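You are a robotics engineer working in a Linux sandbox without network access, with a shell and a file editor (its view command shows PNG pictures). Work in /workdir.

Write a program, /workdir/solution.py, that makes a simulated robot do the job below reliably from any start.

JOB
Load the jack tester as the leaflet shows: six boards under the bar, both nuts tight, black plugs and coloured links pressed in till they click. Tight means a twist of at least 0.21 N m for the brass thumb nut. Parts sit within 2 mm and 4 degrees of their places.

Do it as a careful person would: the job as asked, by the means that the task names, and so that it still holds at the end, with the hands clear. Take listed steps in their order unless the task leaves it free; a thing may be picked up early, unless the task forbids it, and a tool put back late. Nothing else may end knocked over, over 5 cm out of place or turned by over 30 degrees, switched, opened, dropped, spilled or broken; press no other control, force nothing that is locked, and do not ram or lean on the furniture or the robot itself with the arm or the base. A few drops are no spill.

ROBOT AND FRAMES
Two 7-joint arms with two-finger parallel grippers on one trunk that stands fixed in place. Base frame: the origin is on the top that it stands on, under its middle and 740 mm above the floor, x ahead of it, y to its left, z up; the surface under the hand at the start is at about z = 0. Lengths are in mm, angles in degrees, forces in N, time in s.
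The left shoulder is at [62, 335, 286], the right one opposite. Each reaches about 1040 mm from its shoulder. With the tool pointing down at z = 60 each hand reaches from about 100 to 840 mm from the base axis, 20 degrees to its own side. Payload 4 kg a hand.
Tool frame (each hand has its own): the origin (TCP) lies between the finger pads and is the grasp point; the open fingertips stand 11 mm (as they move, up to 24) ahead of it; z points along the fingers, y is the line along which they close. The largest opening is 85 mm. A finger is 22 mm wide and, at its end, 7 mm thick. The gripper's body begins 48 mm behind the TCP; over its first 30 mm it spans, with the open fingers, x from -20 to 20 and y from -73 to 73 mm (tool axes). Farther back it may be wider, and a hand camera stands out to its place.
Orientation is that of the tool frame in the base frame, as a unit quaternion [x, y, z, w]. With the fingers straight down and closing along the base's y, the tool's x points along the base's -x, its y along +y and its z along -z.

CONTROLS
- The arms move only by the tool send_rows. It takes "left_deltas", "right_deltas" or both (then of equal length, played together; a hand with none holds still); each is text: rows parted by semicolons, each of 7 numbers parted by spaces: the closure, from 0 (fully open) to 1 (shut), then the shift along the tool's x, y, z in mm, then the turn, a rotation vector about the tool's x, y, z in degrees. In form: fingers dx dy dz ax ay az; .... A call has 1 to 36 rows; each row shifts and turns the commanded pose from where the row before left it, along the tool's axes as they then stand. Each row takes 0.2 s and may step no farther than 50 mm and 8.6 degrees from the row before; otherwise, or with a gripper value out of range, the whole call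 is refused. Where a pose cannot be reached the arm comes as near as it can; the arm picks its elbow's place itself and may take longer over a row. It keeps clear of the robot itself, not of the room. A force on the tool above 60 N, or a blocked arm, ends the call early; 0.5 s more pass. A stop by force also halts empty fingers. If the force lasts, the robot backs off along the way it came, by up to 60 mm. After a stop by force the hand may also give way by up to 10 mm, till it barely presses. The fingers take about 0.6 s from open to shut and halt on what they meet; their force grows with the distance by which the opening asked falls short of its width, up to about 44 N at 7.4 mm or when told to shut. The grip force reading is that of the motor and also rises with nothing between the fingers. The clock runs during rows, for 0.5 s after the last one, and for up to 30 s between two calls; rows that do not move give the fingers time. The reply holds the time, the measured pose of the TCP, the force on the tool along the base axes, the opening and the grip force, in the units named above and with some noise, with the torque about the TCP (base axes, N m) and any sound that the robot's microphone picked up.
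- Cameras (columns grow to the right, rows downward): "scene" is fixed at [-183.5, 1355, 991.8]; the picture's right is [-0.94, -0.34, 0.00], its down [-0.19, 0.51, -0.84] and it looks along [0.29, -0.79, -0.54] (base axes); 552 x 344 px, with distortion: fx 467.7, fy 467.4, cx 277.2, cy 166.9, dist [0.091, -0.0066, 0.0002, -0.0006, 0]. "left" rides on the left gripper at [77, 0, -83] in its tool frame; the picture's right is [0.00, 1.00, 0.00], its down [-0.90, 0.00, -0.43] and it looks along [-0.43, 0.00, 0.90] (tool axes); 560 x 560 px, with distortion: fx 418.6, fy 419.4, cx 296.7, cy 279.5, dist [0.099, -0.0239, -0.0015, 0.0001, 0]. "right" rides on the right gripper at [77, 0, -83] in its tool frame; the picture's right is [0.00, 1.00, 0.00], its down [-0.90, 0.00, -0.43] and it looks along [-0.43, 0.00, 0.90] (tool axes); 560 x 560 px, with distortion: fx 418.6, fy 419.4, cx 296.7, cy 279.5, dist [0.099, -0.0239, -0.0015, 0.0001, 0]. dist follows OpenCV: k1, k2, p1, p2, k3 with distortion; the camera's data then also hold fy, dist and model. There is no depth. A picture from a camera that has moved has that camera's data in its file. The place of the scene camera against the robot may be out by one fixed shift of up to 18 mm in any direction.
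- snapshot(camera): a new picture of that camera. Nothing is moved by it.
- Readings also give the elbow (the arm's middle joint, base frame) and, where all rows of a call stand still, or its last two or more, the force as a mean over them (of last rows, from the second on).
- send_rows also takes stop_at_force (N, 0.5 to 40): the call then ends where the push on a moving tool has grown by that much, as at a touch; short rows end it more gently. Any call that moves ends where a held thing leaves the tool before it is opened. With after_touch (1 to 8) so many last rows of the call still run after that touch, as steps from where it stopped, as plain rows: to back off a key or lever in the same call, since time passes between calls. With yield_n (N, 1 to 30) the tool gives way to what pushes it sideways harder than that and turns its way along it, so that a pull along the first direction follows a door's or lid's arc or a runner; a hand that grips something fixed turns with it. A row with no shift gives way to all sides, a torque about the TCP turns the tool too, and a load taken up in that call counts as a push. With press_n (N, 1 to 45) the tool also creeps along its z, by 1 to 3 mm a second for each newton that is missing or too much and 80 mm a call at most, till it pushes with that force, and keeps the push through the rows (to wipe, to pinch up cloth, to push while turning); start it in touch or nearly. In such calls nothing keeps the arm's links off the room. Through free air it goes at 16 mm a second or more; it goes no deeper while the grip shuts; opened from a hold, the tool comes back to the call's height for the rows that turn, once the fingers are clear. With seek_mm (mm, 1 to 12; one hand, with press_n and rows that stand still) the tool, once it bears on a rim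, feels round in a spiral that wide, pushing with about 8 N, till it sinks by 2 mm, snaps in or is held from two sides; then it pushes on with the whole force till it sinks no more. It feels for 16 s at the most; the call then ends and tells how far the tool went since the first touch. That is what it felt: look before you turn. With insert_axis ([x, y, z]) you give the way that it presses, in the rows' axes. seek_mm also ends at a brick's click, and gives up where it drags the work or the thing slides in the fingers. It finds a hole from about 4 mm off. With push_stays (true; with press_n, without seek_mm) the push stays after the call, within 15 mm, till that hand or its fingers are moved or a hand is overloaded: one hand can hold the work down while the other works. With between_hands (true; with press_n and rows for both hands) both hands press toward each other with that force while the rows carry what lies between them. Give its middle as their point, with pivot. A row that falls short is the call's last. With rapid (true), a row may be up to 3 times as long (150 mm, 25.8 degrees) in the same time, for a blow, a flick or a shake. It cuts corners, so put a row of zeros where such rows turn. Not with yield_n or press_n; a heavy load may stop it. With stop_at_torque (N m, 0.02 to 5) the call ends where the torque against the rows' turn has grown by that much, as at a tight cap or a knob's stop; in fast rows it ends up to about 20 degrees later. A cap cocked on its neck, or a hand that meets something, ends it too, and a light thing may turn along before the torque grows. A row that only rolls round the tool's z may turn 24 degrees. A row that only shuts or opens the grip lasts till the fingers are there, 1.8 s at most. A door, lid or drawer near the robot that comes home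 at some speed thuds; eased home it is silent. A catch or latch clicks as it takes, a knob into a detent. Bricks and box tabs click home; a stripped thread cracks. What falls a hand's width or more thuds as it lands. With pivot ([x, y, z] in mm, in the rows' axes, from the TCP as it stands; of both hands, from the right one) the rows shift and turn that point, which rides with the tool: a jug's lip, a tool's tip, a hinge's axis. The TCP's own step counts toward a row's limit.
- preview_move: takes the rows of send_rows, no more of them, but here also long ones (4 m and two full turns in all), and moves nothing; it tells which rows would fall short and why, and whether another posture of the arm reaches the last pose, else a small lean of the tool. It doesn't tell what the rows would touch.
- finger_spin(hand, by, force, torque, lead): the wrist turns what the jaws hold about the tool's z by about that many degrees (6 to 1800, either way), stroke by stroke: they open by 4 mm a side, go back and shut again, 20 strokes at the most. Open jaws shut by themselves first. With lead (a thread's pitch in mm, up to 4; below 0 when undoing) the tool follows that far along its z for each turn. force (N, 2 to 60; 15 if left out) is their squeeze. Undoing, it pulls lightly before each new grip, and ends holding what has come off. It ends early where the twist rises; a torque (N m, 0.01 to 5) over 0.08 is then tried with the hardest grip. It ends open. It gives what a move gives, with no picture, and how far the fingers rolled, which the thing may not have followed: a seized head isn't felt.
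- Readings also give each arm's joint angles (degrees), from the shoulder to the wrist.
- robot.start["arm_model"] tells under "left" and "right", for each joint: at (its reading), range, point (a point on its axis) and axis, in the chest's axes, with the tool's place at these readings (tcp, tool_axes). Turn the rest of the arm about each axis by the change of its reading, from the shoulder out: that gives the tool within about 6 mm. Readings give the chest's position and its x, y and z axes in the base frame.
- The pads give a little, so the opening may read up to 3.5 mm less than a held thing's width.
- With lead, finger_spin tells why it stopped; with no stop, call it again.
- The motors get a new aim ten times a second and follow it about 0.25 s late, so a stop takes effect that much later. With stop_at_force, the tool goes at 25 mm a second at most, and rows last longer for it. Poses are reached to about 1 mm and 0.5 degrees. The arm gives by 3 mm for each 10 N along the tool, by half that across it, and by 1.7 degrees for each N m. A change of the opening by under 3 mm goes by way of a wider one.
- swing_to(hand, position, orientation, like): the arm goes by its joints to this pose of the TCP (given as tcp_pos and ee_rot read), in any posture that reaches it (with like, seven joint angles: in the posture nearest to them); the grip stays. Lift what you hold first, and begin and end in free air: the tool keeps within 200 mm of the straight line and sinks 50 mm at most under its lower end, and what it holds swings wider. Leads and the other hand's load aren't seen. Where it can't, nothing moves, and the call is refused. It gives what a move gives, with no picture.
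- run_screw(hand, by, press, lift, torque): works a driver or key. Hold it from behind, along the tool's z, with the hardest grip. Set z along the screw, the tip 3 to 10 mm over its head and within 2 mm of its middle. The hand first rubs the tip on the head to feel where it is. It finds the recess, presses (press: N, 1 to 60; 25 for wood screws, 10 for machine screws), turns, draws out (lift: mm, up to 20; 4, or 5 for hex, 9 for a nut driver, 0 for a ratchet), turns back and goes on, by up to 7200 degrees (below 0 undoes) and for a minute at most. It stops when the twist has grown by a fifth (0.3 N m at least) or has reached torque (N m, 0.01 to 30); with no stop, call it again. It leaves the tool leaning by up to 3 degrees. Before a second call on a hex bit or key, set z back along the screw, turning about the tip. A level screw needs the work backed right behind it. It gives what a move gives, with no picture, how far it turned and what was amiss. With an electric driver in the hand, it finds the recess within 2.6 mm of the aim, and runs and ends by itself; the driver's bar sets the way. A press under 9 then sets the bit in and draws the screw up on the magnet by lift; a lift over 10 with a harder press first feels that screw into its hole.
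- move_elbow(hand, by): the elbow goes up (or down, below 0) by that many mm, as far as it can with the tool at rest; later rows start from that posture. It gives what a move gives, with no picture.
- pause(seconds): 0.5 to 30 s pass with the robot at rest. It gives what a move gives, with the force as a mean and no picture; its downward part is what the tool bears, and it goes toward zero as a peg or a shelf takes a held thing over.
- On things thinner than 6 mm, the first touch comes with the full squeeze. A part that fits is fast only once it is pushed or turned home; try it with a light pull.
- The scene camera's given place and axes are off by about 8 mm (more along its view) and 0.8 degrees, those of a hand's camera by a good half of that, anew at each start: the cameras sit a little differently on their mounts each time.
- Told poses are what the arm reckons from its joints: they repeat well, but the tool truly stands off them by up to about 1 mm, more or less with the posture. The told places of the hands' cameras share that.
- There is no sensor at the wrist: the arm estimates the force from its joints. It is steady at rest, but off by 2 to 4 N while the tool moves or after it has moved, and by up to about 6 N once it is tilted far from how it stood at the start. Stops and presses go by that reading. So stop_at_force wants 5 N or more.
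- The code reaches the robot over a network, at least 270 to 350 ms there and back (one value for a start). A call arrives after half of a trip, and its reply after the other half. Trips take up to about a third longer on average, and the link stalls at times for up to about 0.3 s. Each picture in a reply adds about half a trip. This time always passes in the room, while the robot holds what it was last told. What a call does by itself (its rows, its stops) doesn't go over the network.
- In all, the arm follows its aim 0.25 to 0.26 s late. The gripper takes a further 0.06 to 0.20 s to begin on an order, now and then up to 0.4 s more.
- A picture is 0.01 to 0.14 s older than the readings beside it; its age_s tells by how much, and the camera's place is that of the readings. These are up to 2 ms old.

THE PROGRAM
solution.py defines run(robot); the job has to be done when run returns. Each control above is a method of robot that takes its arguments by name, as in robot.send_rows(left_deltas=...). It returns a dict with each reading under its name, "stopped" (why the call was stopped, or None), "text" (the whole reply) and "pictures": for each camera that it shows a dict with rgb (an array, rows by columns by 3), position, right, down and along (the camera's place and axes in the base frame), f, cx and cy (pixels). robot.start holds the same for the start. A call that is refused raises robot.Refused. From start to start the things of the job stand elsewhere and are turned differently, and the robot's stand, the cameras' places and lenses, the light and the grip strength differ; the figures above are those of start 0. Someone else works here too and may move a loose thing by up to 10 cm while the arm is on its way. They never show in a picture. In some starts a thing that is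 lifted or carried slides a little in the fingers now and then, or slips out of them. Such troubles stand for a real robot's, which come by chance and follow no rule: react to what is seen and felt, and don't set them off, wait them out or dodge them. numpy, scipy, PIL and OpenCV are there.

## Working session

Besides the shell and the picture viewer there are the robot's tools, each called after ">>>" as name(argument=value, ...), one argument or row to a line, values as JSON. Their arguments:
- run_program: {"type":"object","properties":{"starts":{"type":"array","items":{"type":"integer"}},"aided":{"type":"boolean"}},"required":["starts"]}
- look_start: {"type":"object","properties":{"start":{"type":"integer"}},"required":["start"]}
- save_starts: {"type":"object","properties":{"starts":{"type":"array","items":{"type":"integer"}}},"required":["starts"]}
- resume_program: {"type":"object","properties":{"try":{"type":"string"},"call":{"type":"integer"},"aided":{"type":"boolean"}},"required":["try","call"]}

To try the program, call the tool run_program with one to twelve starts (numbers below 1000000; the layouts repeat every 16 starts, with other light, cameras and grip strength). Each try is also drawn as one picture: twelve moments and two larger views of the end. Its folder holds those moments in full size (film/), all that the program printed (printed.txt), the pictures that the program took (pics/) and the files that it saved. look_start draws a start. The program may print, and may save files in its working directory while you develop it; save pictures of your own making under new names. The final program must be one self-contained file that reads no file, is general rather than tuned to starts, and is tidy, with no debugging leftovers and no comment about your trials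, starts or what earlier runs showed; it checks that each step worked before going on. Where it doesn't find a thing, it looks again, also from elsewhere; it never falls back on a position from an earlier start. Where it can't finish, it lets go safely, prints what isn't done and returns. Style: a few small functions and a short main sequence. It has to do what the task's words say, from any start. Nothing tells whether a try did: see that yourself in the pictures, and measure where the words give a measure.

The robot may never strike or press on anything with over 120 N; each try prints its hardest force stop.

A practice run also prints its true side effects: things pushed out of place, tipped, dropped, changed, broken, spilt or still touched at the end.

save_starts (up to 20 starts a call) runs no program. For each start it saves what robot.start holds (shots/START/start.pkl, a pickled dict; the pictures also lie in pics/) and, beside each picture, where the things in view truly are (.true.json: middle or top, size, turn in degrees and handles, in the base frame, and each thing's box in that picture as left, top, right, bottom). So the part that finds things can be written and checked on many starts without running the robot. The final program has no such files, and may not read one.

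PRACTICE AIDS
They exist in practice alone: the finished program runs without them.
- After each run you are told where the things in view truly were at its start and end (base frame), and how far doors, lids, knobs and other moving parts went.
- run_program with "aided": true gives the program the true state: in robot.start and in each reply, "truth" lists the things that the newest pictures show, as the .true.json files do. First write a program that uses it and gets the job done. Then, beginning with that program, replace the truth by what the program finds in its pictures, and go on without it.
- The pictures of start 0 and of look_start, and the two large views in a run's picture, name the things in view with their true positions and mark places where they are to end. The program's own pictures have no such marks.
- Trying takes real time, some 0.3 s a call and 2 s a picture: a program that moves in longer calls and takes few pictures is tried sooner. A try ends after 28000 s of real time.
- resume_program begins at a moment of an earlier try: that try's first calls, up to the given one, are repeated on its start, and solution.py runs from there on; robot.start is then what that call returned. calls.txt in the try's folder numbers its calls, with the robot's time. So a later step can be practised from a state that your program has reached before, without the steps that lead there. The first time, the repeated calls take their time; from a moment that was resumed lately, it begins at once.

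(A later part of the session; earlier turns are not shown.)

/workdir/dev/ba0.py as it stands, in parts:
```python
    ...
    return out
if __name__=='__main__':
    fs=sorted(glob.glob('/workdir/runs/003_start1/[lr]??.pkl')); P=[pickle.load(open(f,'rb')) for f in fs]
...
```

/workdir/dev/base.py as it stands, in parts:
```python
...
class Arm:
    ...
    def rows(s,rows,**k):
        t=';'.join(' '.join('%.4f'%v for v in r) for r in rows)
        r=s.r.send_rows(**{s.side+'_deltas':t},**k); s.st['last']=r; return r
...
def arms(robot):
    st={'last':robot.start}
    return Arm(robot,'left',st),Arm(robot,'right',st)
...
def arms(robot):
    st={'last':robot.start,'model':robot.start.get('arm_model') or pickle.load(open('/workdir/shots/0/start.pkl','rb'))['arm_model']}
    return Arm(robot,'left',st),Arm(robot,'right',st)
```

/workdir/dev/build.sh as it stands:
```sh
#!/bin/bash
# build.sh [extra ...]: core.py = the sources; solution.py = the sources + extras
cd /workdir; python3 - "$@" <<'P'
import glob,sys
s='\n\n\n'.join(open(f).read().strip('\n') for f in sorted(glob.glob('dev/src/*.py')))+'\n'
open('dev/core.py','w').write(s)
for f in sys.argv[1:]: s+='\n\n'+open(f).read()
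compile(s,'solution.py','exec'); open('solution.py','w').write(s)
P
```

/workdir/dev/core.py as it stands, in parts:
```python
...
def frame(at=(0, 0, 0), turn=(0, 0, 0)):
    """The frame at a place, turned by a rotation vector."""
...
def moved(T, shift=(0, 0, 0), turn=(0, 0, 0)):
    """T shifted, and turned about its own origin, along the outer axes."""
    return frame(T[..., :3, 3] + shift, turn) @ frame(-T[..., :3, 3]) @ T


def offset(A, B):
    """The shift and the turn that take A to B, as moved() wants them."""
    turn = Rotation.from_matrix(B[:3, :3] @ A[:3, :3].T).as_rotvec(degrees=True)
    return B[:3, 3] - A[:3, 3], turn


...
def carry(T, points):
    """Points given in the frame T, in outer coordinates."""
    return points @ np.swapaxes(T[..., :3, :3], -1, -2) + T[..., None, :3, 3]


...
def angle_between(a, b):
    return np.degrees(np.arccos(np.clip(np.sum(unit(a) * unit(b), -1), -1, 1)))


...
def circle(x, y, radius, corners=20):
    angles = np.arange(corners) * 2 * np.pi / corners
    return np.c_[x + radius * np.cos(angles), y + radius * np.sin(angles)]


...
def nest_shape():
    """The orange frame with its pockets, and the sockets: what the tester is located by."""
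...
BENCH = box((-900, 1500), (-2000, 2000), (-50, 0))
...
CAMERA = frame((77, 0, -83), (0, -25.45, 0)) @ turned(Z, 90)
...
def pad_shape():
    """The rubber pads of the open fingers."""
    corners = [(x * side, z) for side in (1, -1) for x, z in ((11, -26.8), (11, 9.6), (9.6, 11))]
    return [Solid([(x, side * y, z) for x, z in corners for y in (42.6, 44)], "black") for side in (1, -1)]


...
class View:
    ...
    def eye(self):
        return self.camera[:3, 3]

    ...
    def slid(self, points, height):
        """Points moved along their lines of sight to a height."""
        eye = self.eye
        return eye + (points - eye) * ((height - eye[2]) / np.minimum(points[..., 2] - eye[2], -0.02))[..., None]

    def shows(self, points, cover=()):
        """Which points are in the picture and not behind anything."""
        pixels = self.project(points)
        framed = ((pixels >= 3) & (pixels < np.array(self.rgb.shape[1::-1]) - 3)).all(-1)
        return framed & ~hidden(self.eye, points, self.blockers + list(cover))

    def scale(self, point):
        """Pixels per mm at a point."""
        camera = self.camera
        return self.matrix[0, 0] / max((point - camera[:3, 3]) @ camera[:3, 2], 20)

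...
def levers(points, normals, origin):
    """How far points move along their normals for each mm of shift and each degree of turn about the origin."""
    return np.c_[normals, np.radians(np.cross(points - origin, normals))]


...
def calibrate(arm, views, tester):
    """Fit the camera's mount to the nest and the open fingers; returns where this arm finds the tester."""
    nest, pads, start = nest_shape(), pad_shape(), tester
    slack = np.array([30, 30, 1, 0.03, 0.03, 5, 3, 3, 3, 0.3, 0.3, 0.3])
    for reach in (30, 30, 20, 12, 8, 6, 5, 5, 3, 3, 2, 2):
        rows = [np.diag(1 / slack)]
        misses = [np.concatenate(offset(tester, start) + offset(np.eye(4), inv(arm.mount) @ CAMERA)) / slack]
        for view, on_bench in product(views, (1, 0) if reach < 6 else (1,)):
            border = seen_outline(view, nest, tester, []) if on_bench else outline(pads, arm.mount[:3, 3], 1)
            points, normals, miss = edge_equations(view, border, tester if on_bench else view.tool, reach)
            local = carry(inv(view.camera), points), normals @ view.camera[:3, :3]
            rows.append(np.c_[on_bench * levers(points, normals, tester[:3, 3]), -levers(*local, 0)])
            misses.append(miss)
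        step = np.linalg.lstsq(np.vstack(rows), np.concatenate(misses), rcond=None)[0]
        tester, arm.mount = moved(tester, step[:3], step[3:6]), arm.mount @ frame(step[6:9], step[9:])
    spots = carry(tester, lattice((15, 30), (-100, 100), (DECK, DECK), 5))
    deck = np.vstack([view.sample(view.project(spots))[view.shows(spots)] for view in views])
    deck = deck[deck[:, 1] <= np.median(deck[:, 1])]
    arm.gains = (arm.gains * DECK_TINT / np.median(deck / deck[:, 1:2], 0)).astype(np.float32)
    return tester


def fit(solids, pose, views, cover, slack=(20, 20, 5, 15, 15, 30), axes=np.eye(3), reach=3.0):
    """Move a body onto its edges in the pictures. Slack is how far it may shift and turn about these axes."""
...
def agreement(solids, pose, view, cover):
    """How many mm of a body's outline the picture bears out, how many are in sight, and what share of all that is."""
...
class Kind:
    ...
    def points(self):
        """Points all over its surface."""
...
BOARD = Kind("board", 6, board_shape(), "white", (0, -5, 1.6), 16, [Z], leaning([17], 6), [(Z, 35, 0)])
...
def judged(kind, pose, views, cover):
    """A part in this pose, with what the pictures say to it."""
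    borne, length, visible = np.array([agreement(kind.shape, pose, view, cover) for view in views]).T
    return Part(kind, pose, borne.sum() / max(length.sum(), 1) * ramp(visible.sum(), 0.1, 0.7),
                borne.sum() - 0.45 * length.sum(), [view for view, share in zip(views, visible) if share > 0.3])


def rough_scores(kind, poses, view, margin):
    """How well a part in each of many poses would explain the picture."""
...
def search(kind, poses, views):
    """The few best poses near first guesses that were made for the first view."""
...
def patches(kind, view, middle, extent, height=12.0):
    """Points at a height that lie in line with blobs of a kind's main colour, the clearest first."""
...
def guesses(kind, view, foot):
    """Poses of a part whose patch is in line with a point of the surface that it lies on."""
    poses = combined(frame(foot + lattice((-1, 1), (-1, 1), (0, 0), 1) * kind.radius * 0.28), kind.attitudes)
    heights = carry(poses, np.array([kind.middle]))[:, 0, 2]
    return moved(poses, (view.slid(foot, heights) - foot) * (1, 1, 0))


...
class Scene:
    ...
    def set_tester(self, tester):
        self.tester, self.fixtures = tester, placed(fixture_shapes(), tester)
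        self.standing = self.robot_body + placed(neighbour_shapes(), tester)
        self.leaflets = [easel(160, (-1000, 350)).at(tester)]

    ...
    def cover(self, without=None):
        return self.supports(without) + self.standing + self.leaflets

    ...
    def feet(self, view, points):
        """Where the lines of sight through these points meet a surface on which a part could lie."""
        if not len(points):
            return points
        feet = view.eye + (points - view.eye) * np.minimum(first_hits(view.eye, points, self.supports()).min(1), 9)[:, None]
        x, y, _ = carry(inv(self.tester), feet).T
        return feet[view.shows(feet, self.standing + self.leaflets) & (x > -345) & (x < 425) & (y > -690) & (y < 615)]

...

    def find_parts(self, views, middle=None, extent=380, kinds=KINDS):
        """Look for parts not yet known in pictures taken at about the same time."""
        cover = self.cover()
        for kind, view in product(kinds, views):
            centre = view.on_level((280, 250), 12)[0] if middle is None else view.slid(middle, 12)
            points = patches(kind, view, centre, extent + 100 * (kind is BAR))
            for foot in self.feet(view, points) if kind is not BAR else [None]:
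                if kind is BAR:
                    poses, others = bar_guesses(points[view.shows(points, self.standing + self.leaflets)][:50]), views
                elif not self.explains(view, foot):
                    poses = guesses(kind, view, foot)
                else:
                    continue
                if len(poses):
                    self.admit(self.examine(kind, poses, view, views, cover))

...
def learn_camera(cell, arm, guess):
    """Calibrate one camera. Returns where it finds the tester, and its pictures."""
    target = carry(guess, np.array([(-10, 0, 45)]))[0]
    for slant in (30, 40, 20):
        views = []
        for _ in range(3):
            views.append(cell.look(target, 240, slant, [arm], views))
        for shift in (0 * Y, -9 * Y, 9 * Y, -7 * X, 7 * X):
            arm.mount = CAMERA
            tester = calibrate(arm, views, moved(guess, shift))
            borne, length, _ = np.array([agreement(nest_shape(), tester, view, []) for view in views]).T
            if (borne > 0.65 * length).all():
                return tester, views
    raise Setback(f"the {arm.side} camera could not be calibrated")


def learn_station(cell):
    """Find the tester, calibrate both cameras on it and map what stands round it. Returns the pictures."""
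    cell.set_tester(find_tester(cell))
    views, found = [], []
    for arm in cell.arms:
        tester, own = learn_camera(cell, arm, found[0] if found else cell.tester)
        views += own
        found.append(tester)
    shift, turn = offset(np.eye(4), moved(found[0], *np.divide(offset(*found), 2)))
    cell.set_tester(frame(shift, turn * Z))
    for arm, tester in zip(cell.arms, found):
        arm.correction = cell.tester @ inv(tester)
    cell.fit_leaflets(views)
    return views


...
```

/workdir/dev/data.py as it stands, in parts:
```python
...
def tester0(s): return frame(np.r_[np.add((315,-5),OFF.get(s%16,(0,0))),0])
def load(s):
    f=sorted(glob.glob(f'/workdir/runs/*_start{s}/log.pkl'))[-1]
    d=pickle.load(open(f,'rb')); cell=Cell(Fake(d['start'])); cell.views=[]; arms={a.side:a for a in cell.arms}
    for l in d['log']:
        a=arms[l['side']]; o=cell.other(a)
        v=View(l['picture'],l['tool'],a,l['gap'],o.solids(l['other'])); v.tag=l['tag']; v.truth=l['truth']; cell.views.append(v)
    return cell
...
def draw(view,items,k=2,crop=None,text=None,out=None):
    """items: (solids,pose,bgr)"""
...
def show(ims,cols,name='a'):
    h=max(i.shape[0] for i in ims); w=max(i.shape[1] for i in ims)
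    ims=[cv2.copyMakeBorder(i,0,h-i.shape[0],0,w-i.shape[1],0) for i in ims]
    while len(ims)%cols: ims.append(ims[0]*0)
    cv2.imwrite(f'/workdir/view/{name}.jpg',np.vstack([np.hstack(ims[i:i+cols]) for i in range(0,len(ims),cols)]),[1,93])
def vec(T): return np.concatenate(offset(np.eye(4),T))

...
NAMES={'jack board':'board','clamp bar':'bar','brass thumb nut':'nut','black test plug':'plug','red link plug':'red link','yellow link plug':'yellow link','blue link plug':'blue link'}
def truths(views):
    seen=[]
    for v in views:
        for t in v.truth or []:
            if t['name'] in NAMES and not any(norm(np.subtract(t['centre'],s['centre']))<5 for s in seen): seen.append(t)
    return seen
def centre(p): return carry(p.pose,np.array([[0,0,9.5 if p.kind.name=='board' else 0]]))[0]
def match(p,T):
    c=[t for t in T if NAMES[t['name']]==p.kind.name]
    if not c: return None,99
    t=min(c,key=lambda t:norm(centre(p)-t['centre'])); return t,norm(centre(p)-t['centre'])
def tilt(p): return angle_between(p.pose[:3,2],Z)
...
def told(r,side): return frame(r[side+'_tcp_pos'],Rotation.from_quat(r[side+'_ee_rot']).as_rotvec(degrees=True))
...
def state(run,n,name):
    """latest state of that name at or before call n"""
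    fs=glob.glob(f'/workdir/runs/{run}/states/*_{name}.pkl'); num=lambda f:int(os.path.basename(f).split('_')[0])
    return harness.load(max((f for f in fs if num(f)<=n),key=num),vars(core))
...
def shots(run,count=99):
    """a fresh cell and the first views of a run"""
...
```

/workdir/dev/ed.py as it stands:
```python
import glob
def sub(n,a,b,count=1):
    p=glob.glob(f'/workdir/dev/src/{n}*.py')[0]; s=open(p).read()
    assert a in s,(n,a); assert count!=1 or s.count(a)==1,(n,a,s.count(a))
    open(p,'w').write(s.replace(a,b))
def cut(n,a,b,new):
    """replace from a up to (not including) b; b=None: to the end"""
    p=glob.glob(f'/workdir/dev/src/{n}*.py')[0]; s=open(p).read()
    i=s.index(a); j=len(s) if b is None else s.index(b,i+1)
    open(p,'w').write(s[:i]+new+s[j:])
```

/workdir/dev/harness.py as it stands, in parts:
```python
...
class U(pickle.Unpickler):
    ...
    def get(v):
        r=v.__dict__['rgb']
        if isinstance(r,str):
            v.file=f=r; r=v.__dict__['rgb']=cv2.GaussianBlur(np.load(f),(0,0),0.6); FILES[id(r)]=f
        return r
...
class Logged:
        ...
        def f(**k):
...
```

View /workdir/view/a.jpg

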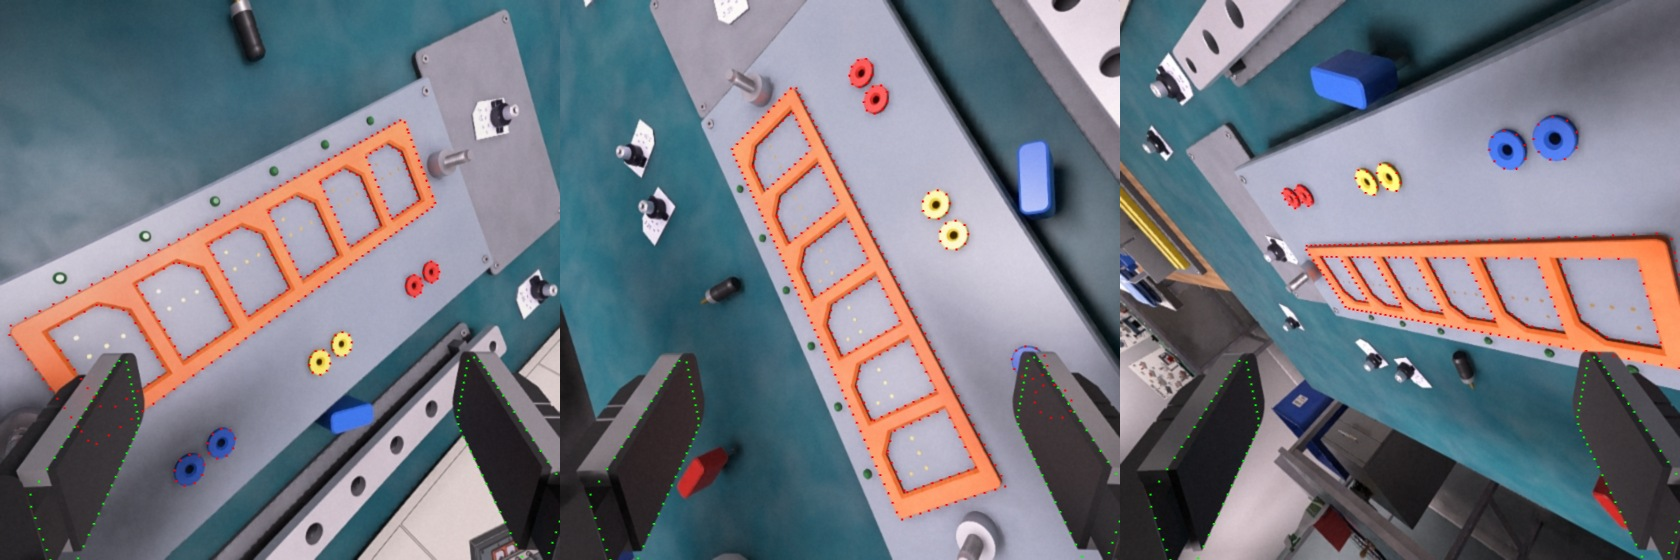

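```bash
cd /workdir/dev; python3 - <<'E'
from ed import *
sub(45,"""    slack = np.array([30, 30, 1, 0.03, 0.03, 5, 3, 3, 3, 0.3, 0.3, 0.3])
    for reach in (30, 30, 20, 12, 8, 6, 5, 5, 3, 3, 2, 2):
""","""    for reach in (30, 30, 20, 12, 8, 6, 5, 5, 3, 3, 2, 2):
        slack = np.array([30, 30, 0.01 if reach > 3 else 1, 0.03, 0.03, 5, 4, 4, 6, 0.4, 0.4, 0.4])
""")
sub(65,"""    cell.set_tester(frame(shift, turn * Z))""","""    cell.set_tester(frame(shift * (1, 1, 0), turn * Z))""")
E
./build.sh; cat > t_a.py <<'E'
from data import *
for d in sorted(glob.glob('../runs/01[01]_start*')):
    run=os.path.basename(d); s=int(run.split('start')[1]); cell,V=shots(run,9); out=[]
    for a in cell.arms:
        vs=[v for v in V if v.arm is a and v.eye[2]<380][:3]
        if len(vs)<3: continue
        t=calibrate(a,vs,moved(tester0(s),(4,-4,0)))
        pa=[]
        for v in vs:
            v.blockers=[BENCH]; pa.append(agreement(pad_shape(),v.tool,v,[]))
        pa=np.sum(pa,0)
        out.append(f"{np.concatenate(offset(tester0(s),t))[[0,1,2,5]].round(1)} pad {pa[0]/pa[1]:.2f}")
    print(run,*out)
E
python3 t_a.py
```

```text
010_start0 [ 0.2  0.1 -0.1 -0. ] pad 0.88 [ 0.1  0.1 -0.1 -0. ] pad 0.90
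010_start10 [-0.4  0.2 -0.1  0. ] pad 0.90 [-0.7  0.4  0.2  0.1] pad 0.89
010_start11 [ 0.1  0.3 -0.3  0.5] pad 0.85 [ 0.  -0.5 -0.2  0. ] pad 0.91
010_start12 [ 0.7  0.2 -0.3  0. ] pad 0.87 [-0.1  0.7  0.  -0. ] pad 0.87
010_start13 [-0.6 -0.2 -0.1  0. ] pad 0.88
010_start14 [-0.4 -0.3  0.   0.1] pad 0.89 [ 0.2 -0.3  0.1  0. ] pad 0.86
010_start2 [-0.2  0.1 -0.   0. ] pad 0.89 [-0.4  0.5  0.   0. ] pad 0.90
010_start4 [-0.1 -0.1 -0.1 -0. ] pad 0.88 [ 0.   0.1 -0.  -0.1] pad 0.90
010_start5 [ 0.2 -0.   0.1  0.1] pad 0.86 [-0.3 -0.8  0.6 -0. ] pad 0.88
010_start6 [-0.7 -0.5  0.2 -0.8] pad 0.62 [ 0.1  0.  -0.8 -0. ] pad 0.86
010_start7 [ 0.2  0.3 -0.2  0. ] pad 0.87 [-0.   0.6 -0.   0. ] pad 0.90
010_start8 [ 0.3 -0.2  0.2  0.1] pad 0.90 [-0.3 -0.1 -0.2 -0.1] pad 0.91
011_start11 [-0.1  0.1 -0.3  0.1] pad 0.90 [-0.  -0.2  0.   0.1] pad 0.90
011_start14 [-0.3 -0.2  0.1  0.1] pad 0.89 [ 0.6 -0.3 -0.2 -0. ] pad 0.86
011_start3 [-0.4  0.1  1.   0.1] pad 0.91 [0.1 0.4 0.3 0.1] pad 0.88
011_start30 [-0.  -0.1 -0.3  0.1] pad 0.88 [ 0.5 -0.6 -0.2  0. ] pad 0.87
011_start4 [-0.3  0.  -0.3 -0.1] pad 0.88 [-0.2  0.1  0.  -0.1] pad 0.90
011_start46 [-0.8  0.1 -0.1  0.2] pad 0.92
011_start78 [ 0.3 -0.4 -0.   0. ] pad 0.89 [ 0.1 -0.7 -0.4 -0. ] pad 0.87
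011_start94 [ 0.2 -0.1 -0.2 -0. ] pad 0.88 [ 0.5 -0.2  0.4 -0. ] pad 0.86
```

```bash
cd /workdir/dev; cat > t_a.py <<'E'
from data import *
for run in ('010_start6','010_start11','011_start3'):
    s=int(run.split('start')[1]); cell,V=shots(run,9); a=cell.arms[0]; vs=[v for v in V if v.arm is a and v.eye[2]<380][:3]
    t=calibrate(a,vs,tester0(s))
    for v in vs: print(run,v.n,np.round(agreement(nest_shape(),t,v,[])),np.concatenate(offset(tester0(s),fit(nest_shape(),t,[v],[],(9,9,9,.01,.01,5)))))
    for k in range(3):
        a.mount=CAMERA; t=calibrate(a,vs[:k]+vs[k+1:],tester0(s)); print('  without',k,np.concatenate(offset(tester0(s),t)),vec(inv(CAMERA)@a.mount))
E
python3 t_a.py; grep -v '#' ../runs/010_start6/trace.txt | head -12 | cut -c1-170; grep -h age_s ../runs/010_start6/pics/0[01]*left.json | head -5 | cut -c1-600
```

```text
010_start6 4 [1322. 1579.    1.] [-1.   -0.35  0.43 -0.01  0.   -0.68]
010_start6 7 [1642. 1678.    1.] [-0.45 -0.61 -0.05 -0.01  0.   -0.78]
010_start6 9 [1398. 1607.    1.] [-0.69 -0.39 -0.3  -0.01  0.   -0.73]
  without 0 [-0.59 -0.53  0.05 -0.02  0.01 -0.1 ] [-1.21 -3.45  2.38  0.7   0.07 -0.13]
  without 1 [-0.65  0.65  0.04  0.01 -0.   -0.27] [-1.09 -4.13  2.69  0.29  0.08  0.01]
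  without 2 [-0.89 -1.09 -0.05 -0.01  0.   -0.23] [-1.88 -5.63  2.84  0.26  0.09 -0.03]
010_start11 4 [1346. 1612.    1.] [ 0.13 -0.44 -0.6  -0.   -0.01  0.52]
010_start11 7 [1527. 1626.    1.] [ 0.14  0.26 -0.13 -0.   -0.01  0.39]
010_start11 9 [1602. 1645.    1.] [-0.01  0.55 -0.22 -0.   -0.01  0.5 ]
  without 0 [-0.15  0.28 -0.1   0.01  0.    0.11] [-8.45 -4.87  2.65 -0.53  0.05  0.05]
  without 1 [ 0.28 -0.6  -0.39  0.01 -0.    0.31] [-8.7  -4.87  2.64 -0.6   0.1  -0.12]
  without 2 [ 0.52 -0.07  0.11  0.02 -0.01 -0.23] [-8.21 -4.57  2.11 -0.42  0.14  0.39]
011_start3 4 [1349. 1550.    1.] [-0.27 -0.38  0.62 -0.02  0.01  0.08]
011_start3 8 [1638. 1668.    1.] [-0.28  0.16  0.63 -0.02  0.01  0.13]
011_start3 10 [1469. 1621.    1.] [-0.64  0.2   0.9  -0.02  0.01  0.02]
  without 0 [-0.56 -0.01  0.71 -0.03  0.01  0.04] [-5.89  3.35  1.05  0.19  0.16  0.47]
  without 1 [-9.43 -0.91 -0.05  0.    0.    0.21] [ 1.12 -1.55  3.83 -0.04  0.32  0.29]
  without 2 [ 0.12 -0.06  0.62  0.   -0.    0.09] [-5.8   3.02  1.16 -0.02  0.13  0.49]
1 [0+1.6] send_ r n=9  t=2.5 p=[324.2,-106.4,377.4] F=[1.7,-0.8,-0.3] gap=85.1/0.0 q=[-18,10,-29,98,-35,87,134] 
2 [2+1.3] snaps r
3 [3+2.2] send_ l n=13  t=6.4 p=[352.3,84.2,142.2] F=[-1.2,0.1,0.5] gap=85.1/0.1 q=[-23,50,-40,111,-28,52,131] 
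4 [5+1.3] snaps l
5 [7+3.8] send_ r n=20  t=11.8 p=[108.1,-600.5,293.3] F=[0.3,-1.2,-0.5] gap=85.1/0.0 q=[-61,-4,18,113,1,71,132] 
6 [10+2.5] send_ l n=13  t=15.2 p=[268.3,0.6,176.8] F=[1.0,1.6,-0.6] gap=85.1/0.2 q=[39,21,-29,110,18,50,102] 
7 [13+1.3] snaps l
8 [14+2.8] send_ l n=14  t=19.3 p=[347.9,-25.6,170.9] F=[-1.2,0.7,0.3] gap=85.1/0.1 q=[35,39,-12,81,-7,76,58] 
9 [17+1.9] snaps l
10 [19+3.7] send_ l n=24  t=25.6 p=[110.0,599.2,296.7] F=[-0.8,0.5,-0.4] gap=85.1/0.1 q=[-39,-6,37,113,4,72,52] 
11 [23+3.0] send_ r n=21  t=30.6 p=[369.3,-62.8,148.5] F=[1.1,-0.8,1.0] gap=85.1/0.0 q=[-7,45,-24,103,-34,62,109] 
12 [26+1.7] snaps r
{"position": [406.5, 246.7, 396.2], "right": [0.003, 1.0, 0.0007], "down": [0.9025, -0.003, 0.4308], "along": [0.4308, -0.0007, -0.9025], "f": 418.6, "cx": 296.7, "cy": 279.5, "fy": 419.4, "dist": [0.099, -0.0239, -0.0015, 0.0001, 0], "model": "radial", "age_s": 0.035}
{"position": [364.6, 105.1, 252.0], "right": [-0.8644, 0.5028, 0.0021], "down": [0.4341, 0.7484, -0.5015], "along": [-0.2537, -0.4326, -0.8652], "f": 418.6, "cx": 296.7, "cy": 279.5, "fy": 419.4, "dist": [0.099, -0.0239, -0.0015, 0.0001, 0], "model": "radial", "age_s": 0.04}
{"position": [184.7, 0.0, 252.8], "right": [-0.0054, 1.0, -0.0042], "down": [0.8664, 0.0069, 0.4993], "along": [0.4993, -0.0009, -0.8664], "f": 418.6, "cx": 296.7, "cy": 279.5, "fy": 419.4, "dist": [0.099, -0.0239, -0.0015, 0.0001, 0], "model": "radial", "age_s": 0.019}
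{"position": [363.7, -102.9, 252.3], "right": [-0.9199, 0.1809, 0.3477], "down": [0.3082, 0.8819, 0.3566], "along": [-0.2421, 0.4352, -0.8671], "f": 418.6, "cx": 296.7, "cy": 279.5, "fy": 419.4, "dist": [0.099, -0.0239, -0.0015, 0.0001, 0], "model": "radial", "age_s": 0.028}
```

```bash
cd /workdir/dev; sed -i 's/v.n=n; v.truth=r.get(.truth.); out.append(v)/v.n=n; v.truth=r.get("truth"); v.meta=p; v.last=a.told; out.append(v)/' data.py; cat > t_a.py <<'E'
from data import *
for run in ('010_start6','010_start11','011_start3','011_start4'):
    cell,V=shots(run,26); print(run)
    for v in V:
        if v.arm.side=='left': print(' ',v.n,(np.array(v.meta['position'])-(v.told@CAMERA)[:3,3]).round(1),offset(v.last,v.told)[1].round(2),v.meta['age_s'])
E
python3 t_a.py
```

```text
010_start6
  4 [-0.4 -0.5 -0.6] [-0.02 -0.13 -0.03] 0.04
  7 [-0.3 -0.5 -0.7] [ 0.   -0.03 -0.02] 0.019
  9 [ 0.1 -0.4 -0.2] [ 0.03  0.01 -0.19] 0.028
  30 [-0.5 -0.1 -0.3] [-0.07  0.09 -0.  ] 0.025
  32 [-0.5 -0.2 -0.4] [-0.01  0.06 -0.09] 0.029
  34 [-0.8 -0.2 -0.6] [-0.01  0.06 -0.12] 0.045
  36 [-0.1 -0.2 -0.7] [ 0.01  0.06 -0.09] 0.037
  46 [-0.3 -0.5  0.2] [ 0.01  0.12 -0.14] 0.045
  55 [-0.7 -0.3 -0.4] [-0.12  0.06 -0.09] 0.047
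  59 [-0.6 -0.9 -0.8] [-0.05  0.06 -0.17] 0.021
  61 [-0.6 -0.6 -0.7] [-0.1   0.09 -0.06] 0.046
  73 [ 0.1 -0.1 -0.5] [ 0.04 -0.05 -0.09] 0.045
  83 [-0.4 -0.3 -0.8] [-0.03  0.06 -0.08] 0.042
010_start11
  4 [ 0.5  0.9 -0.5] [-0.07 -0.05  0.21] 0.048
  7 [ 0.2  0.2 -0.5] [-0.08 -0.02  0.04] 0.056
  9 [ 0.7 -0.  -0.6] [ 0.06 -0.01 -0.07] 0.034
  28 [ 0.2  0.8 -0.5] [-0.06 -0.11  0.21] 0.044
  30 [ 1.   0.8 -0.3] [ 0.06  0.02 -0.04] 0.034
  32 [ 0.6  0.2 -0.6] [ 0.02 -0.03  0.02] 0.033
  34 [ 0.5  0.3 -0.4] [0.02 0.03 0.08] 0.033
  36 [ 0.5  0.6 -0.2] [ 0.07 -0.08 -0.01] 0.052
  39 [ 0.4  0.1 -0.7] [ 0.02 -0.    0.07] 0.044
  49 [ 0.2  0.2 -0.6] [-0.12 -0.01  0.05] 0.038
  61 [ 0.1  0.2 -0.5] [-0.03  0.04  0.07] 0.031
  66 [ 0.8 -0.  -0.5] [ 0.09 -0.05 -0.04] 0.045
  68 [ 0.2  0.7 -0.6] [-0.04  0.03  0.09] 0.026
  78 [ 0.5  0.2 -0.5] [ 0.07 -0.06  0.03] 0.033
  90 [ 0.6  0.2 -0.3] [-0.12 -0.07  0.03] 0.043
011_start3
  4 [ 0.5  0.3 -0.6] [-0.01 -0.02 -0.03] 0.046
  8 [ 0.5 -0.4 -1. ] [-0.09  0.02  0.13] 0.052
  10 [ 0.9 -0.1 -1. ] [-0.07  0.04 -0.  ] 0.039
  33 [ 0.2  0.5 -0.4] [-0.19 -0.04 -0.07] 0.04
  35 [ 0.   0.2 -0.7] [-0.07 -0.05  0.08] 0.053
  55 [ 0.7  0.2 -0.7] [-0.11  0.08  0.08] 0.039
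  60 [ 0.7  0.2 -0.5] [-0.06  0.07 -0.04] 0.043
  69 [ 0.7  0.2 -0.5] [-0.06  0.07 -0.04] 0.054
  76 [ 0.7  0.2 -0.5] [-0.06  0.07 -0.04] 0.025
  86 [ 0.5  0.2 -0.6] [-0.06  0.07 -0.05] 0.047
011_start4
  2 [ 0.7  0.4 -0.3] [ 0.02  0.14 -0.37] 0.046
  4 [ 0.3  0.2 -0.2] [ 0.02  0.01 -0.14] 0.021
  6 [ 0.2  0.5 -0.1] [-0.05 -0.12 -0.14] 0.018
  8 [-0.2  0.7 -0.3] [ 0.06 -0.04 -0.21] 0.042
  10 [-0.1  0.5 -0.4] [ 0.03  0.08 -0.18] 0.037
  44 [-0.4  0.7 -0.2] [ 0.1   0.05 -0.19] 0.018
  64 [-0.2  0.5 -0.5] [-0.    0.03 -0.23] 0.027
  73 [-0.3  0.3 -0.5] [-0.1  -0.03 -0.14] 0.027
  79 [-0.3  0.3 -0.5] [-0.1  -0.03 -0.14] 0.02
  87 [-0.3  0.3 -0.5] [-0.1  -0.03 -0.14] 0.022
```

```bash
cd /workdir/dev; cat > t_a.py <<'E'
from data import *
import inspect as I
src=I.getsource(core.calibrate)
R=[]
for d in sorted(glob.glob('../runs/01[01]_start*')):
    run=os.path.basename(d); s=int(run.split('start')[1]); cell,V=shots(run,9)
    for a in cell.arms:
        vs=[v for v in V if v.arm is a and v.eye[2]<380][:3]
        if len(vs)==3: R.append((s,a,vs))
for w in eval(sys.argv[1]):
    exec(src.replace("rows.append(np.c_[","rows.append((%s if on_bench else 1) * np.c_["%w).replace("misses.append(miss)","misses.append((%s if on_bench else 1) * miss)"%w),vars(core))
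    E=[]
    for s,a,vs in R:
        a.mount=CAMERA; t=core.calibrate(a,vs,moved(tester0(s),(4,-4,0)))
        E.append(np.r_[np.concatenate(offset(tester0(s),t))[[0,1,2,5]],min(np.divide(*agreement(nest_shape(),t,v,[])[:2]) for v in vs)])
    E=np.array(E); print(w,'mean',E.mean(0),'sd',E.std(0),'max',np.abs(E).max(0),E[:,4].min())
E
python3 t_a.py 1,0.1 & python3 t_a.py 0.5,0.25; wait
```

```text
1 mean [-0.06 -0.04 -0.03  0.02  0.92] sd [0.35 0.34 0.29 0.16 0.06] max [0.83 0.81 0.96 0.76 0.99] 0.6089938071190705
0.1 mean [ 0.07 -0.09  0.07  0.02  0.86] sd [0.41 0.42 0.17 0.08 0.12] max [1.12 0.93 0.47 0.26 0.98] 0.3844513073585943
0.5 mean [-0.06 -0.04  0.    0.02  0.91] sd [0.36 0.34 0.28 0.13 0.07] max [0.84 0.81 0.94 0.72 0.99] 0.572597802776802
0.25 mean [-0.03 -0.06  0.06  0.03  0.9 ] sd [0.36 0.37 0.27 0.07 0.08] max [0.79 0.82 0.9  0.22 0.99] 0.5517652413325432
```

```bash
cd /workdir/dev; python3 - <<'E'
from ed import *
sub(45,"""            rows.append(np.c_[on_bench * levers(points, normals, tester[:3, 3]), -levers(*local, 0)])
            misses.append(miss)
""","""            trust = 0.25 if on_bench else 1
            rows.append(trust * np.c_[on_bench * levers(points, normals, tester[:3, 3]), -levers(*local, 0)])
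            misses.append(trust * miss)
""")
sub(65,"""            borne, length, _ = np.array([agreement(nest_shape(), tester, view, []) for view in views]).T
            if (borne > 0.65 * length).all():
""","""            borne, length, _ = np.sum([agreement(nest_shape(), tester, view, []) for view in views], 0)
            if borne > 0.7 * length:
""")
E
./build.sh; cat > t_a.py <<'E'
from data import *
import json
im=np.full((900,1400,3),255,np.uint8); f=lambda x,y:(int(700-y),int(700-x))
COL={'board':(0,160,0),'bar':(0,0,0),'nut':(0,180,220),'plug':(200,0,200)}
for s in range(16):
    T=[]
    for g in glob.glob(f'../shots/{s}/**/*.true.json',recursive=True)+glob.glob(f'../shots/{s}/*.true.json'):
        d=json.load(open(g)); T+=d if isinstance(d,list) else d.get('things',[])
    try: T+=truths(load(s).views)
    except Exception: pass
    try: T+=truths(state(f'010_start{s}',50,'find_parts')[1])
    except Exception: pass
    U=[]
    for t in T:
        if t['name'] in NAMES and not any(norm(np.subtract(t['centre'],u['centre']))<5 for u in U): U.append(t)
    print(s,len(U),end='; ')
    for t in U: cv2.putText(im,str(s),f(*t['centre'][:2]),0,0.4,COL.get(NAMES[t['name']],(0,0,255)),1)
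for y in (335,-335,): cv2.circle(im,f(62,y),48,0)
cv2.circle(im,f(0,0),48,0); cv2.rectangle(im,f(240,155),f(390,-165),0)
cv2.imwrite('../view/a.jpg',im[100:800])
E
python3 t_a.py
```

```text
0 18; 1 16; 2 18; 3 18; 4 16; 5 17; 6 18; 7 18; 8 18; 9 16; 10 17; 11 18; 12 17; 13 17; 14 18; 15 18; 
```

View /workdir/view/a.jpg

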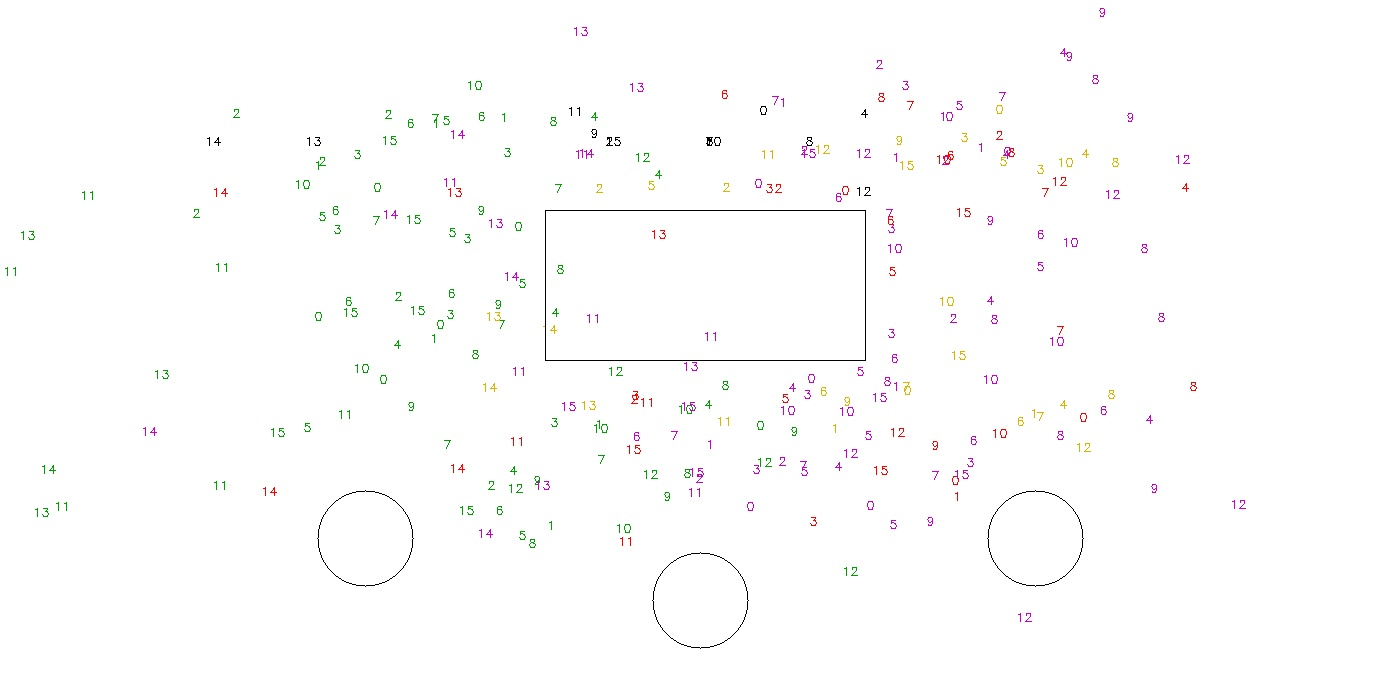

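```bash
cd /workdir/dev; cat both.sh; cat > t_vis.py <<'E'
"""t_vis.py k batch: first surveys vs truth"""
from data import *
cv2.setNumThreads(1)
k=int(sys.argv[1]); ims=[]
for d in sorted(glob.glob(f'../runs/{sys.argv[2]}_start*'))[k::2]:
    run=os.path.basename(d); fs=glob.glob(d+'/states/*_find_parts.pkl')
    if not fs: continue
    n=min(int(os.path.basename(f).split('_')[0]) for f in fs)
    cell,views=state(run,n,'find_parts')[:2]; cell.parts=[]; t0=time.process_time(); cell.find_parts(views); T=truths(views)
    got=[match(p,T)[0] for p in cell.parts if match(p,T)[1]<12]
    miss=[t for t in T if not any(t is g for g in got)]; false=[p for p in cell.parts if match(p,T)[1]>=12]
    print(run,'%.0fs'%(time.process_time()-t0),len(T),'MISS',[(NAMES[t['name']],[int(x) for x in t['centre']]) for t in miss],'FALSE',[(p.kind.name,centre(p).round().astype(int).tolist(),round(float(p.score),2),len(p.views)) for p in false],'off',[(p.kind.name,round(match(p,T)[1])) for p in cell.parts if 3<match(p,T)[1]<12])
    for t in miss:
        c=np.array(t['centre']); vs=sorted([v for v in views if v.shows(c[None]+3*Z,cell.cover())[0]],key=lambda v:-v.scale(c))[:3]
        ims+=[draw(v,[(p.kind.shape,p.pose,(0,0,255)) for p in cell.parts if norm(p.middle-c)<50],2,(c,45),f"{run[9:]} {t['name'][:10]}",200) for v in vs]
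pickle.dump(ims,open(f'/tmp/ims{k}.pkl','wb'))
E
cat > two.sh <<'E'
#!/bin/bash
# two.sh script args: run halves in parallel, then montage /tmp/ims*.pkl -> view/a.jpg
s=$1; shift; rm -f /tmp/ims?.pkl; export OMP_NUM_THREADS=1 OPENBLAS_NUM_THREADS=1
python3 $s 0 "$@" > /tmp/o0 2>&1 & python3 $s 1 "$@" > /tmp/o1 2>&1; wait; cat /tmp/o0 /tmp/o1
python3 -c "
from data import *
ims=[i for f in sorted(glob.glob('/tmp/ims?.pkl')) for i in pickle.load(open(f,'rb'))]
print(len(ims),'pictures')
if ims: show(ims[:${MAXI:-32}],${COLS:-8})"
E
chmod +x two.sh; ./two.sh t_vis.py 010
```

```text
cd /workdir; dev/build.sh; cd dev; export OMP_NUM_THREADS=1; python3 $1 a 0 2 3 7 9 10 > /tmp/a.txt 2>&1 & python3 $1 b 11 12 13 14 15 >/tmp/b.txt 2>&1; wait; tail -12 /tmp/a.txt; grep -q Traceback /tmp/a.txt || tail -12 /tmp/b.txt
010_start0 18s 18 MISS [('board', [272, 264, 15])] FALSE [] off []
010_start11 24s 18 MISS [] FALSE [] off []
010_start2 21s 18 MISS [] FALSE [] off [('board', 5), ('board', 4), ('board', 5)]
010_start5 24s 18 MISS [] FALSE [('bar', [-38, -198, 17], 0.72, 1)] off []
010_start7 23s 18 MISS [('board', [272, 203, 15])] FALSE [] off []
010_start10 21s 17 MISS [] FALSE [('blue link', [124, -118, 22], 0.69, 3)] off [('red link', 3), ('plug', 9)]
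010_start12 24s 17 MISS [] FALSE [('blue link', [315, -497, 18], 1.0, 1)] off [('plug', 7)]
010_start14 21s 18 MISS [] FALSE [] off [('board', 5)]
010_start4 26s 17 MISS [('board', [284, 149, 15]), ('bar', [483, -160, 12])] FALSE [('blue link', [405, -221, 18], 0.9, 3)] off [('plug', 5)]
010_start6 29s 18 MISS [('board', [386, 369, 9]), ('board', [303, 253, 15]), ('board', [295, 356, 9]), ('plug', [362, -336, 7])] FALSE [('yellow link', [-8, 608, 16], 0.76, 1)] off [('plug', 3), ('plug', 5)]
010_start8 24s 18 MISS [] FALSE [] off []
23 pictures
```

View /workdir/view/a.jpg

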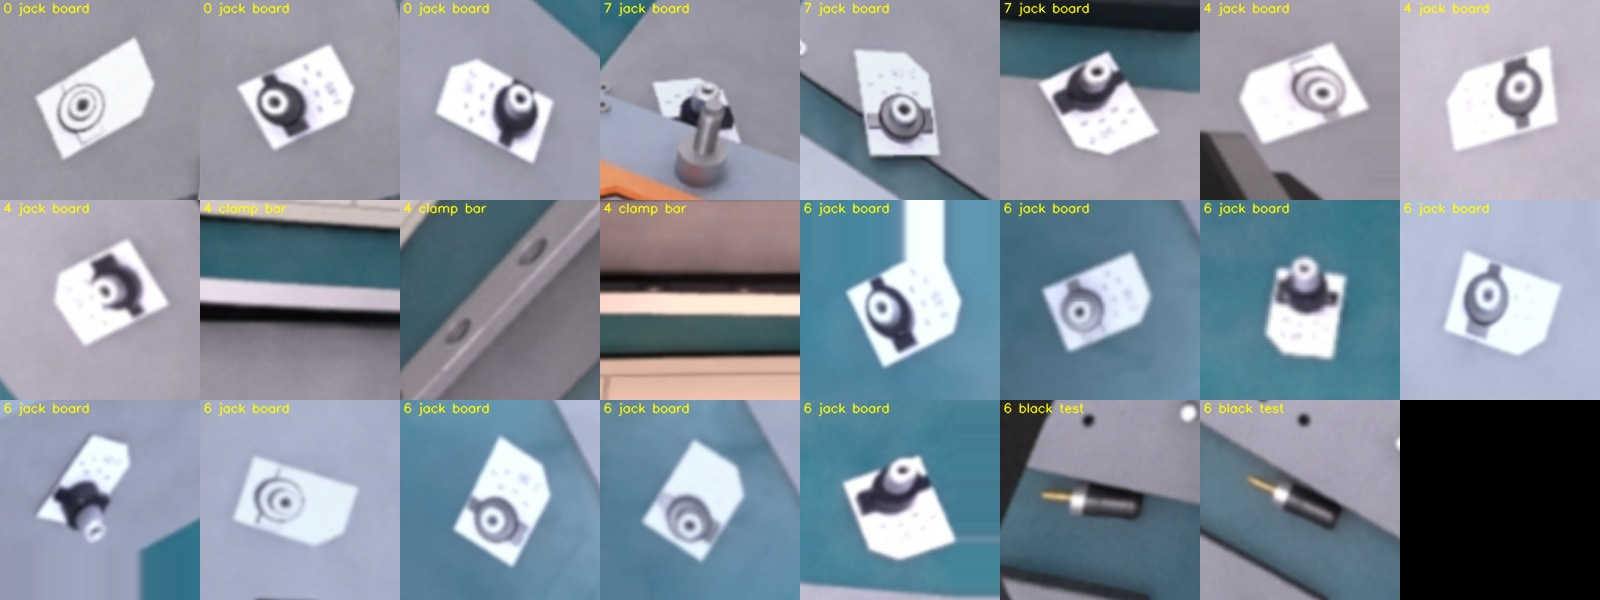

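```bash
cd /workdir/dev; cat > t_why.py <<'E'
from data import *
def why(cell,views,kind,c):
    c=np.array(c,float); cover=cell.cover()
    for v in views:
        if not v.shows(c[None]+3*Z,cover)[0]: continue
        pts=patches(kind,v,v.slid(c,12),25); f=cell.feet(v,pts); line=f'  v{v.n} slant {angle_between(v.eye-c,Z):.0f} sc{v.scale(c):.1f} br{v.brightness:.0f} patches {len(pts)}/{len(f)}'
        for x in f[:1]:
            poses=guesses(kind,v,x); sc=rough_scores(kind,poses,v,2.5); line+=f' rough {sc.max():.2f}'
            poses=poses[np.argsort(-sc)[:120]]; body=carry(poses[0],kind.points[::5])+3*Z
            worth={o:o.shows(body,cover).mean() for o in views if o is not v}
            vs=[v]+sorted((o for o in worth if worth[o]>0.4),key=lambda o:-worth[o]*o.scale(body[0]))[:2]; line+=f' with {[o.n for o in vs[1:]]}'
            for p in search(kind,poses,vs):
                q=judged(kind,fit(kind.shape,p,vs,cover,(20,20,10,15,15,30),reach=2),vs,cover)
                line+=f' | {(centre(q)-c).round()} t{tilt(q):.0f} y{vec(q.pose)[5]:.0f} s{q.score:.2f} {[round(float(judged(kind,q.pose,[o],cover).score),2) for o in vs]}'
        print(line)
if __name__=='__main__':
    for s,c in ((0,[272,264,15]),(7,[272,203,15]),(4,[284,149,15]),(6,[386,369,9]),(6,[303,253,15])):
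        cell,views=state(f'010_start{s}',min(int(os.path.basename(f).split('_')[0]) for f in glob.glob(f'../runs/010_start{s}/states/*_find_parts.pkl')),'find_parts')[:2]
        print(s,c); why(cell,views,BOARD,c)
E
python3 t_why.py
```

```text
0 [272, 264, 15]
  v33 slant 9 sc1.2 br95 patches 0/0
  v31 slant 14 sc1.1 br111 patches 0/0
  v29 slant 29 sc1.0 br118 patches 0/0
  v27 slant 28 sc1.1 br128 patches 0/0
  v13 slant 59 sc1.1 br134 patches 1/1 rough 0.43 with [33, 31] | [-1.  3. 14.] t22 y99 s0.31 [0.12, 0.43, 0.31] | [5. 7. 5.] t21 y-153 s0.25 [0.39, 0.13, 0.25] | [ 4. -2. 13.] t21 y-96 s0.20 [0.19, 0.22, 0.19]
7 [272, 203, 15]
  v35 slant 32 sc1.1 br105 patches 1/1 rough 0.53 with [29, 15]
  v33 slant 31 sc1.0 br110 patches 0/0
  v31 slant 26 sc1.0 br113 patches 0/0
  v29 slant 21 sc1.1 br130 patches 0/0
  v15 slant 54 sc1.2 br125 patches 0/0
4 [284, 149, 15]
  v34 slant 11 sc1.2 br112 patches 1/1 rough 0.36 with [32, 30]
  v32 slant 10 sc1.2 br124 patches 0/0
  v30 slant 27 sc1.1 br126 patches 0/0
  v28 slant 37 sc0.9 br128 patches 0/0
6 [386, 369, 9]
  v32 slant 7 sc1.0 br117 patches 1/1 rough 0.74 with [30, 26] | [-2.  1. -1.] t1 y-7 s0.42 [0.65, 0.29, 0.27] | [-0.  0.  1.] t11 y-6 s0.39 [0.57, 0.22, 0.36] | [-3. -1. -0.] t8 y-7 s0.45 [0.37, 0.72, 0.25]
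  v30 slant 18 sc1.2 br132 patches 1/1 rough 0.75 with [32, 26] | [-2. -0.  0.] t2 y-6 s0.46 [0.61, 0.5, 0.26] | [-1. -0. -4.] t8 y-2 s0.41 [0.65, 0.33, 0.17]
  v26 slant 44 sc0.8 br133 patches 1/1 rough 0.89 with [30, 32] | [-2. -0. -0.] t2 y-7 s0.47 [0.24, 0.73, 0.43] | [-0.  0.  1.] t9 y-6 s0.39 [0.32, 0.23, 0.6] | [-3.  2. -3.] t11 y-7 s0.37 [0.31, 0.14, 0.55]
6 [303, 253, 15]
  v32 slant 15 sc1.1 br117 patches 0/0
  v30 slant 10 sc1.2 br132 patches 0/0
  v28 slant 27 sc1.1 br144 patches 0/0
  v26 slant 37 sc0.9 br133 patches 0/0
  v9 slant 57 sc1.1 br155 patches 2/2 rough 0.88 with [30, 32] | [ 0.  3. -2.] t2 y-50 s0.30 [0.77, 0.12, 0.2] | [ 2. -6.  4.] t1 y-47 s0.31 [0.86, 0.18, 0.03] | [ 1. -2.  0.] t1 y-45 s0.30 [0.81, 0.04, 0.18]
```

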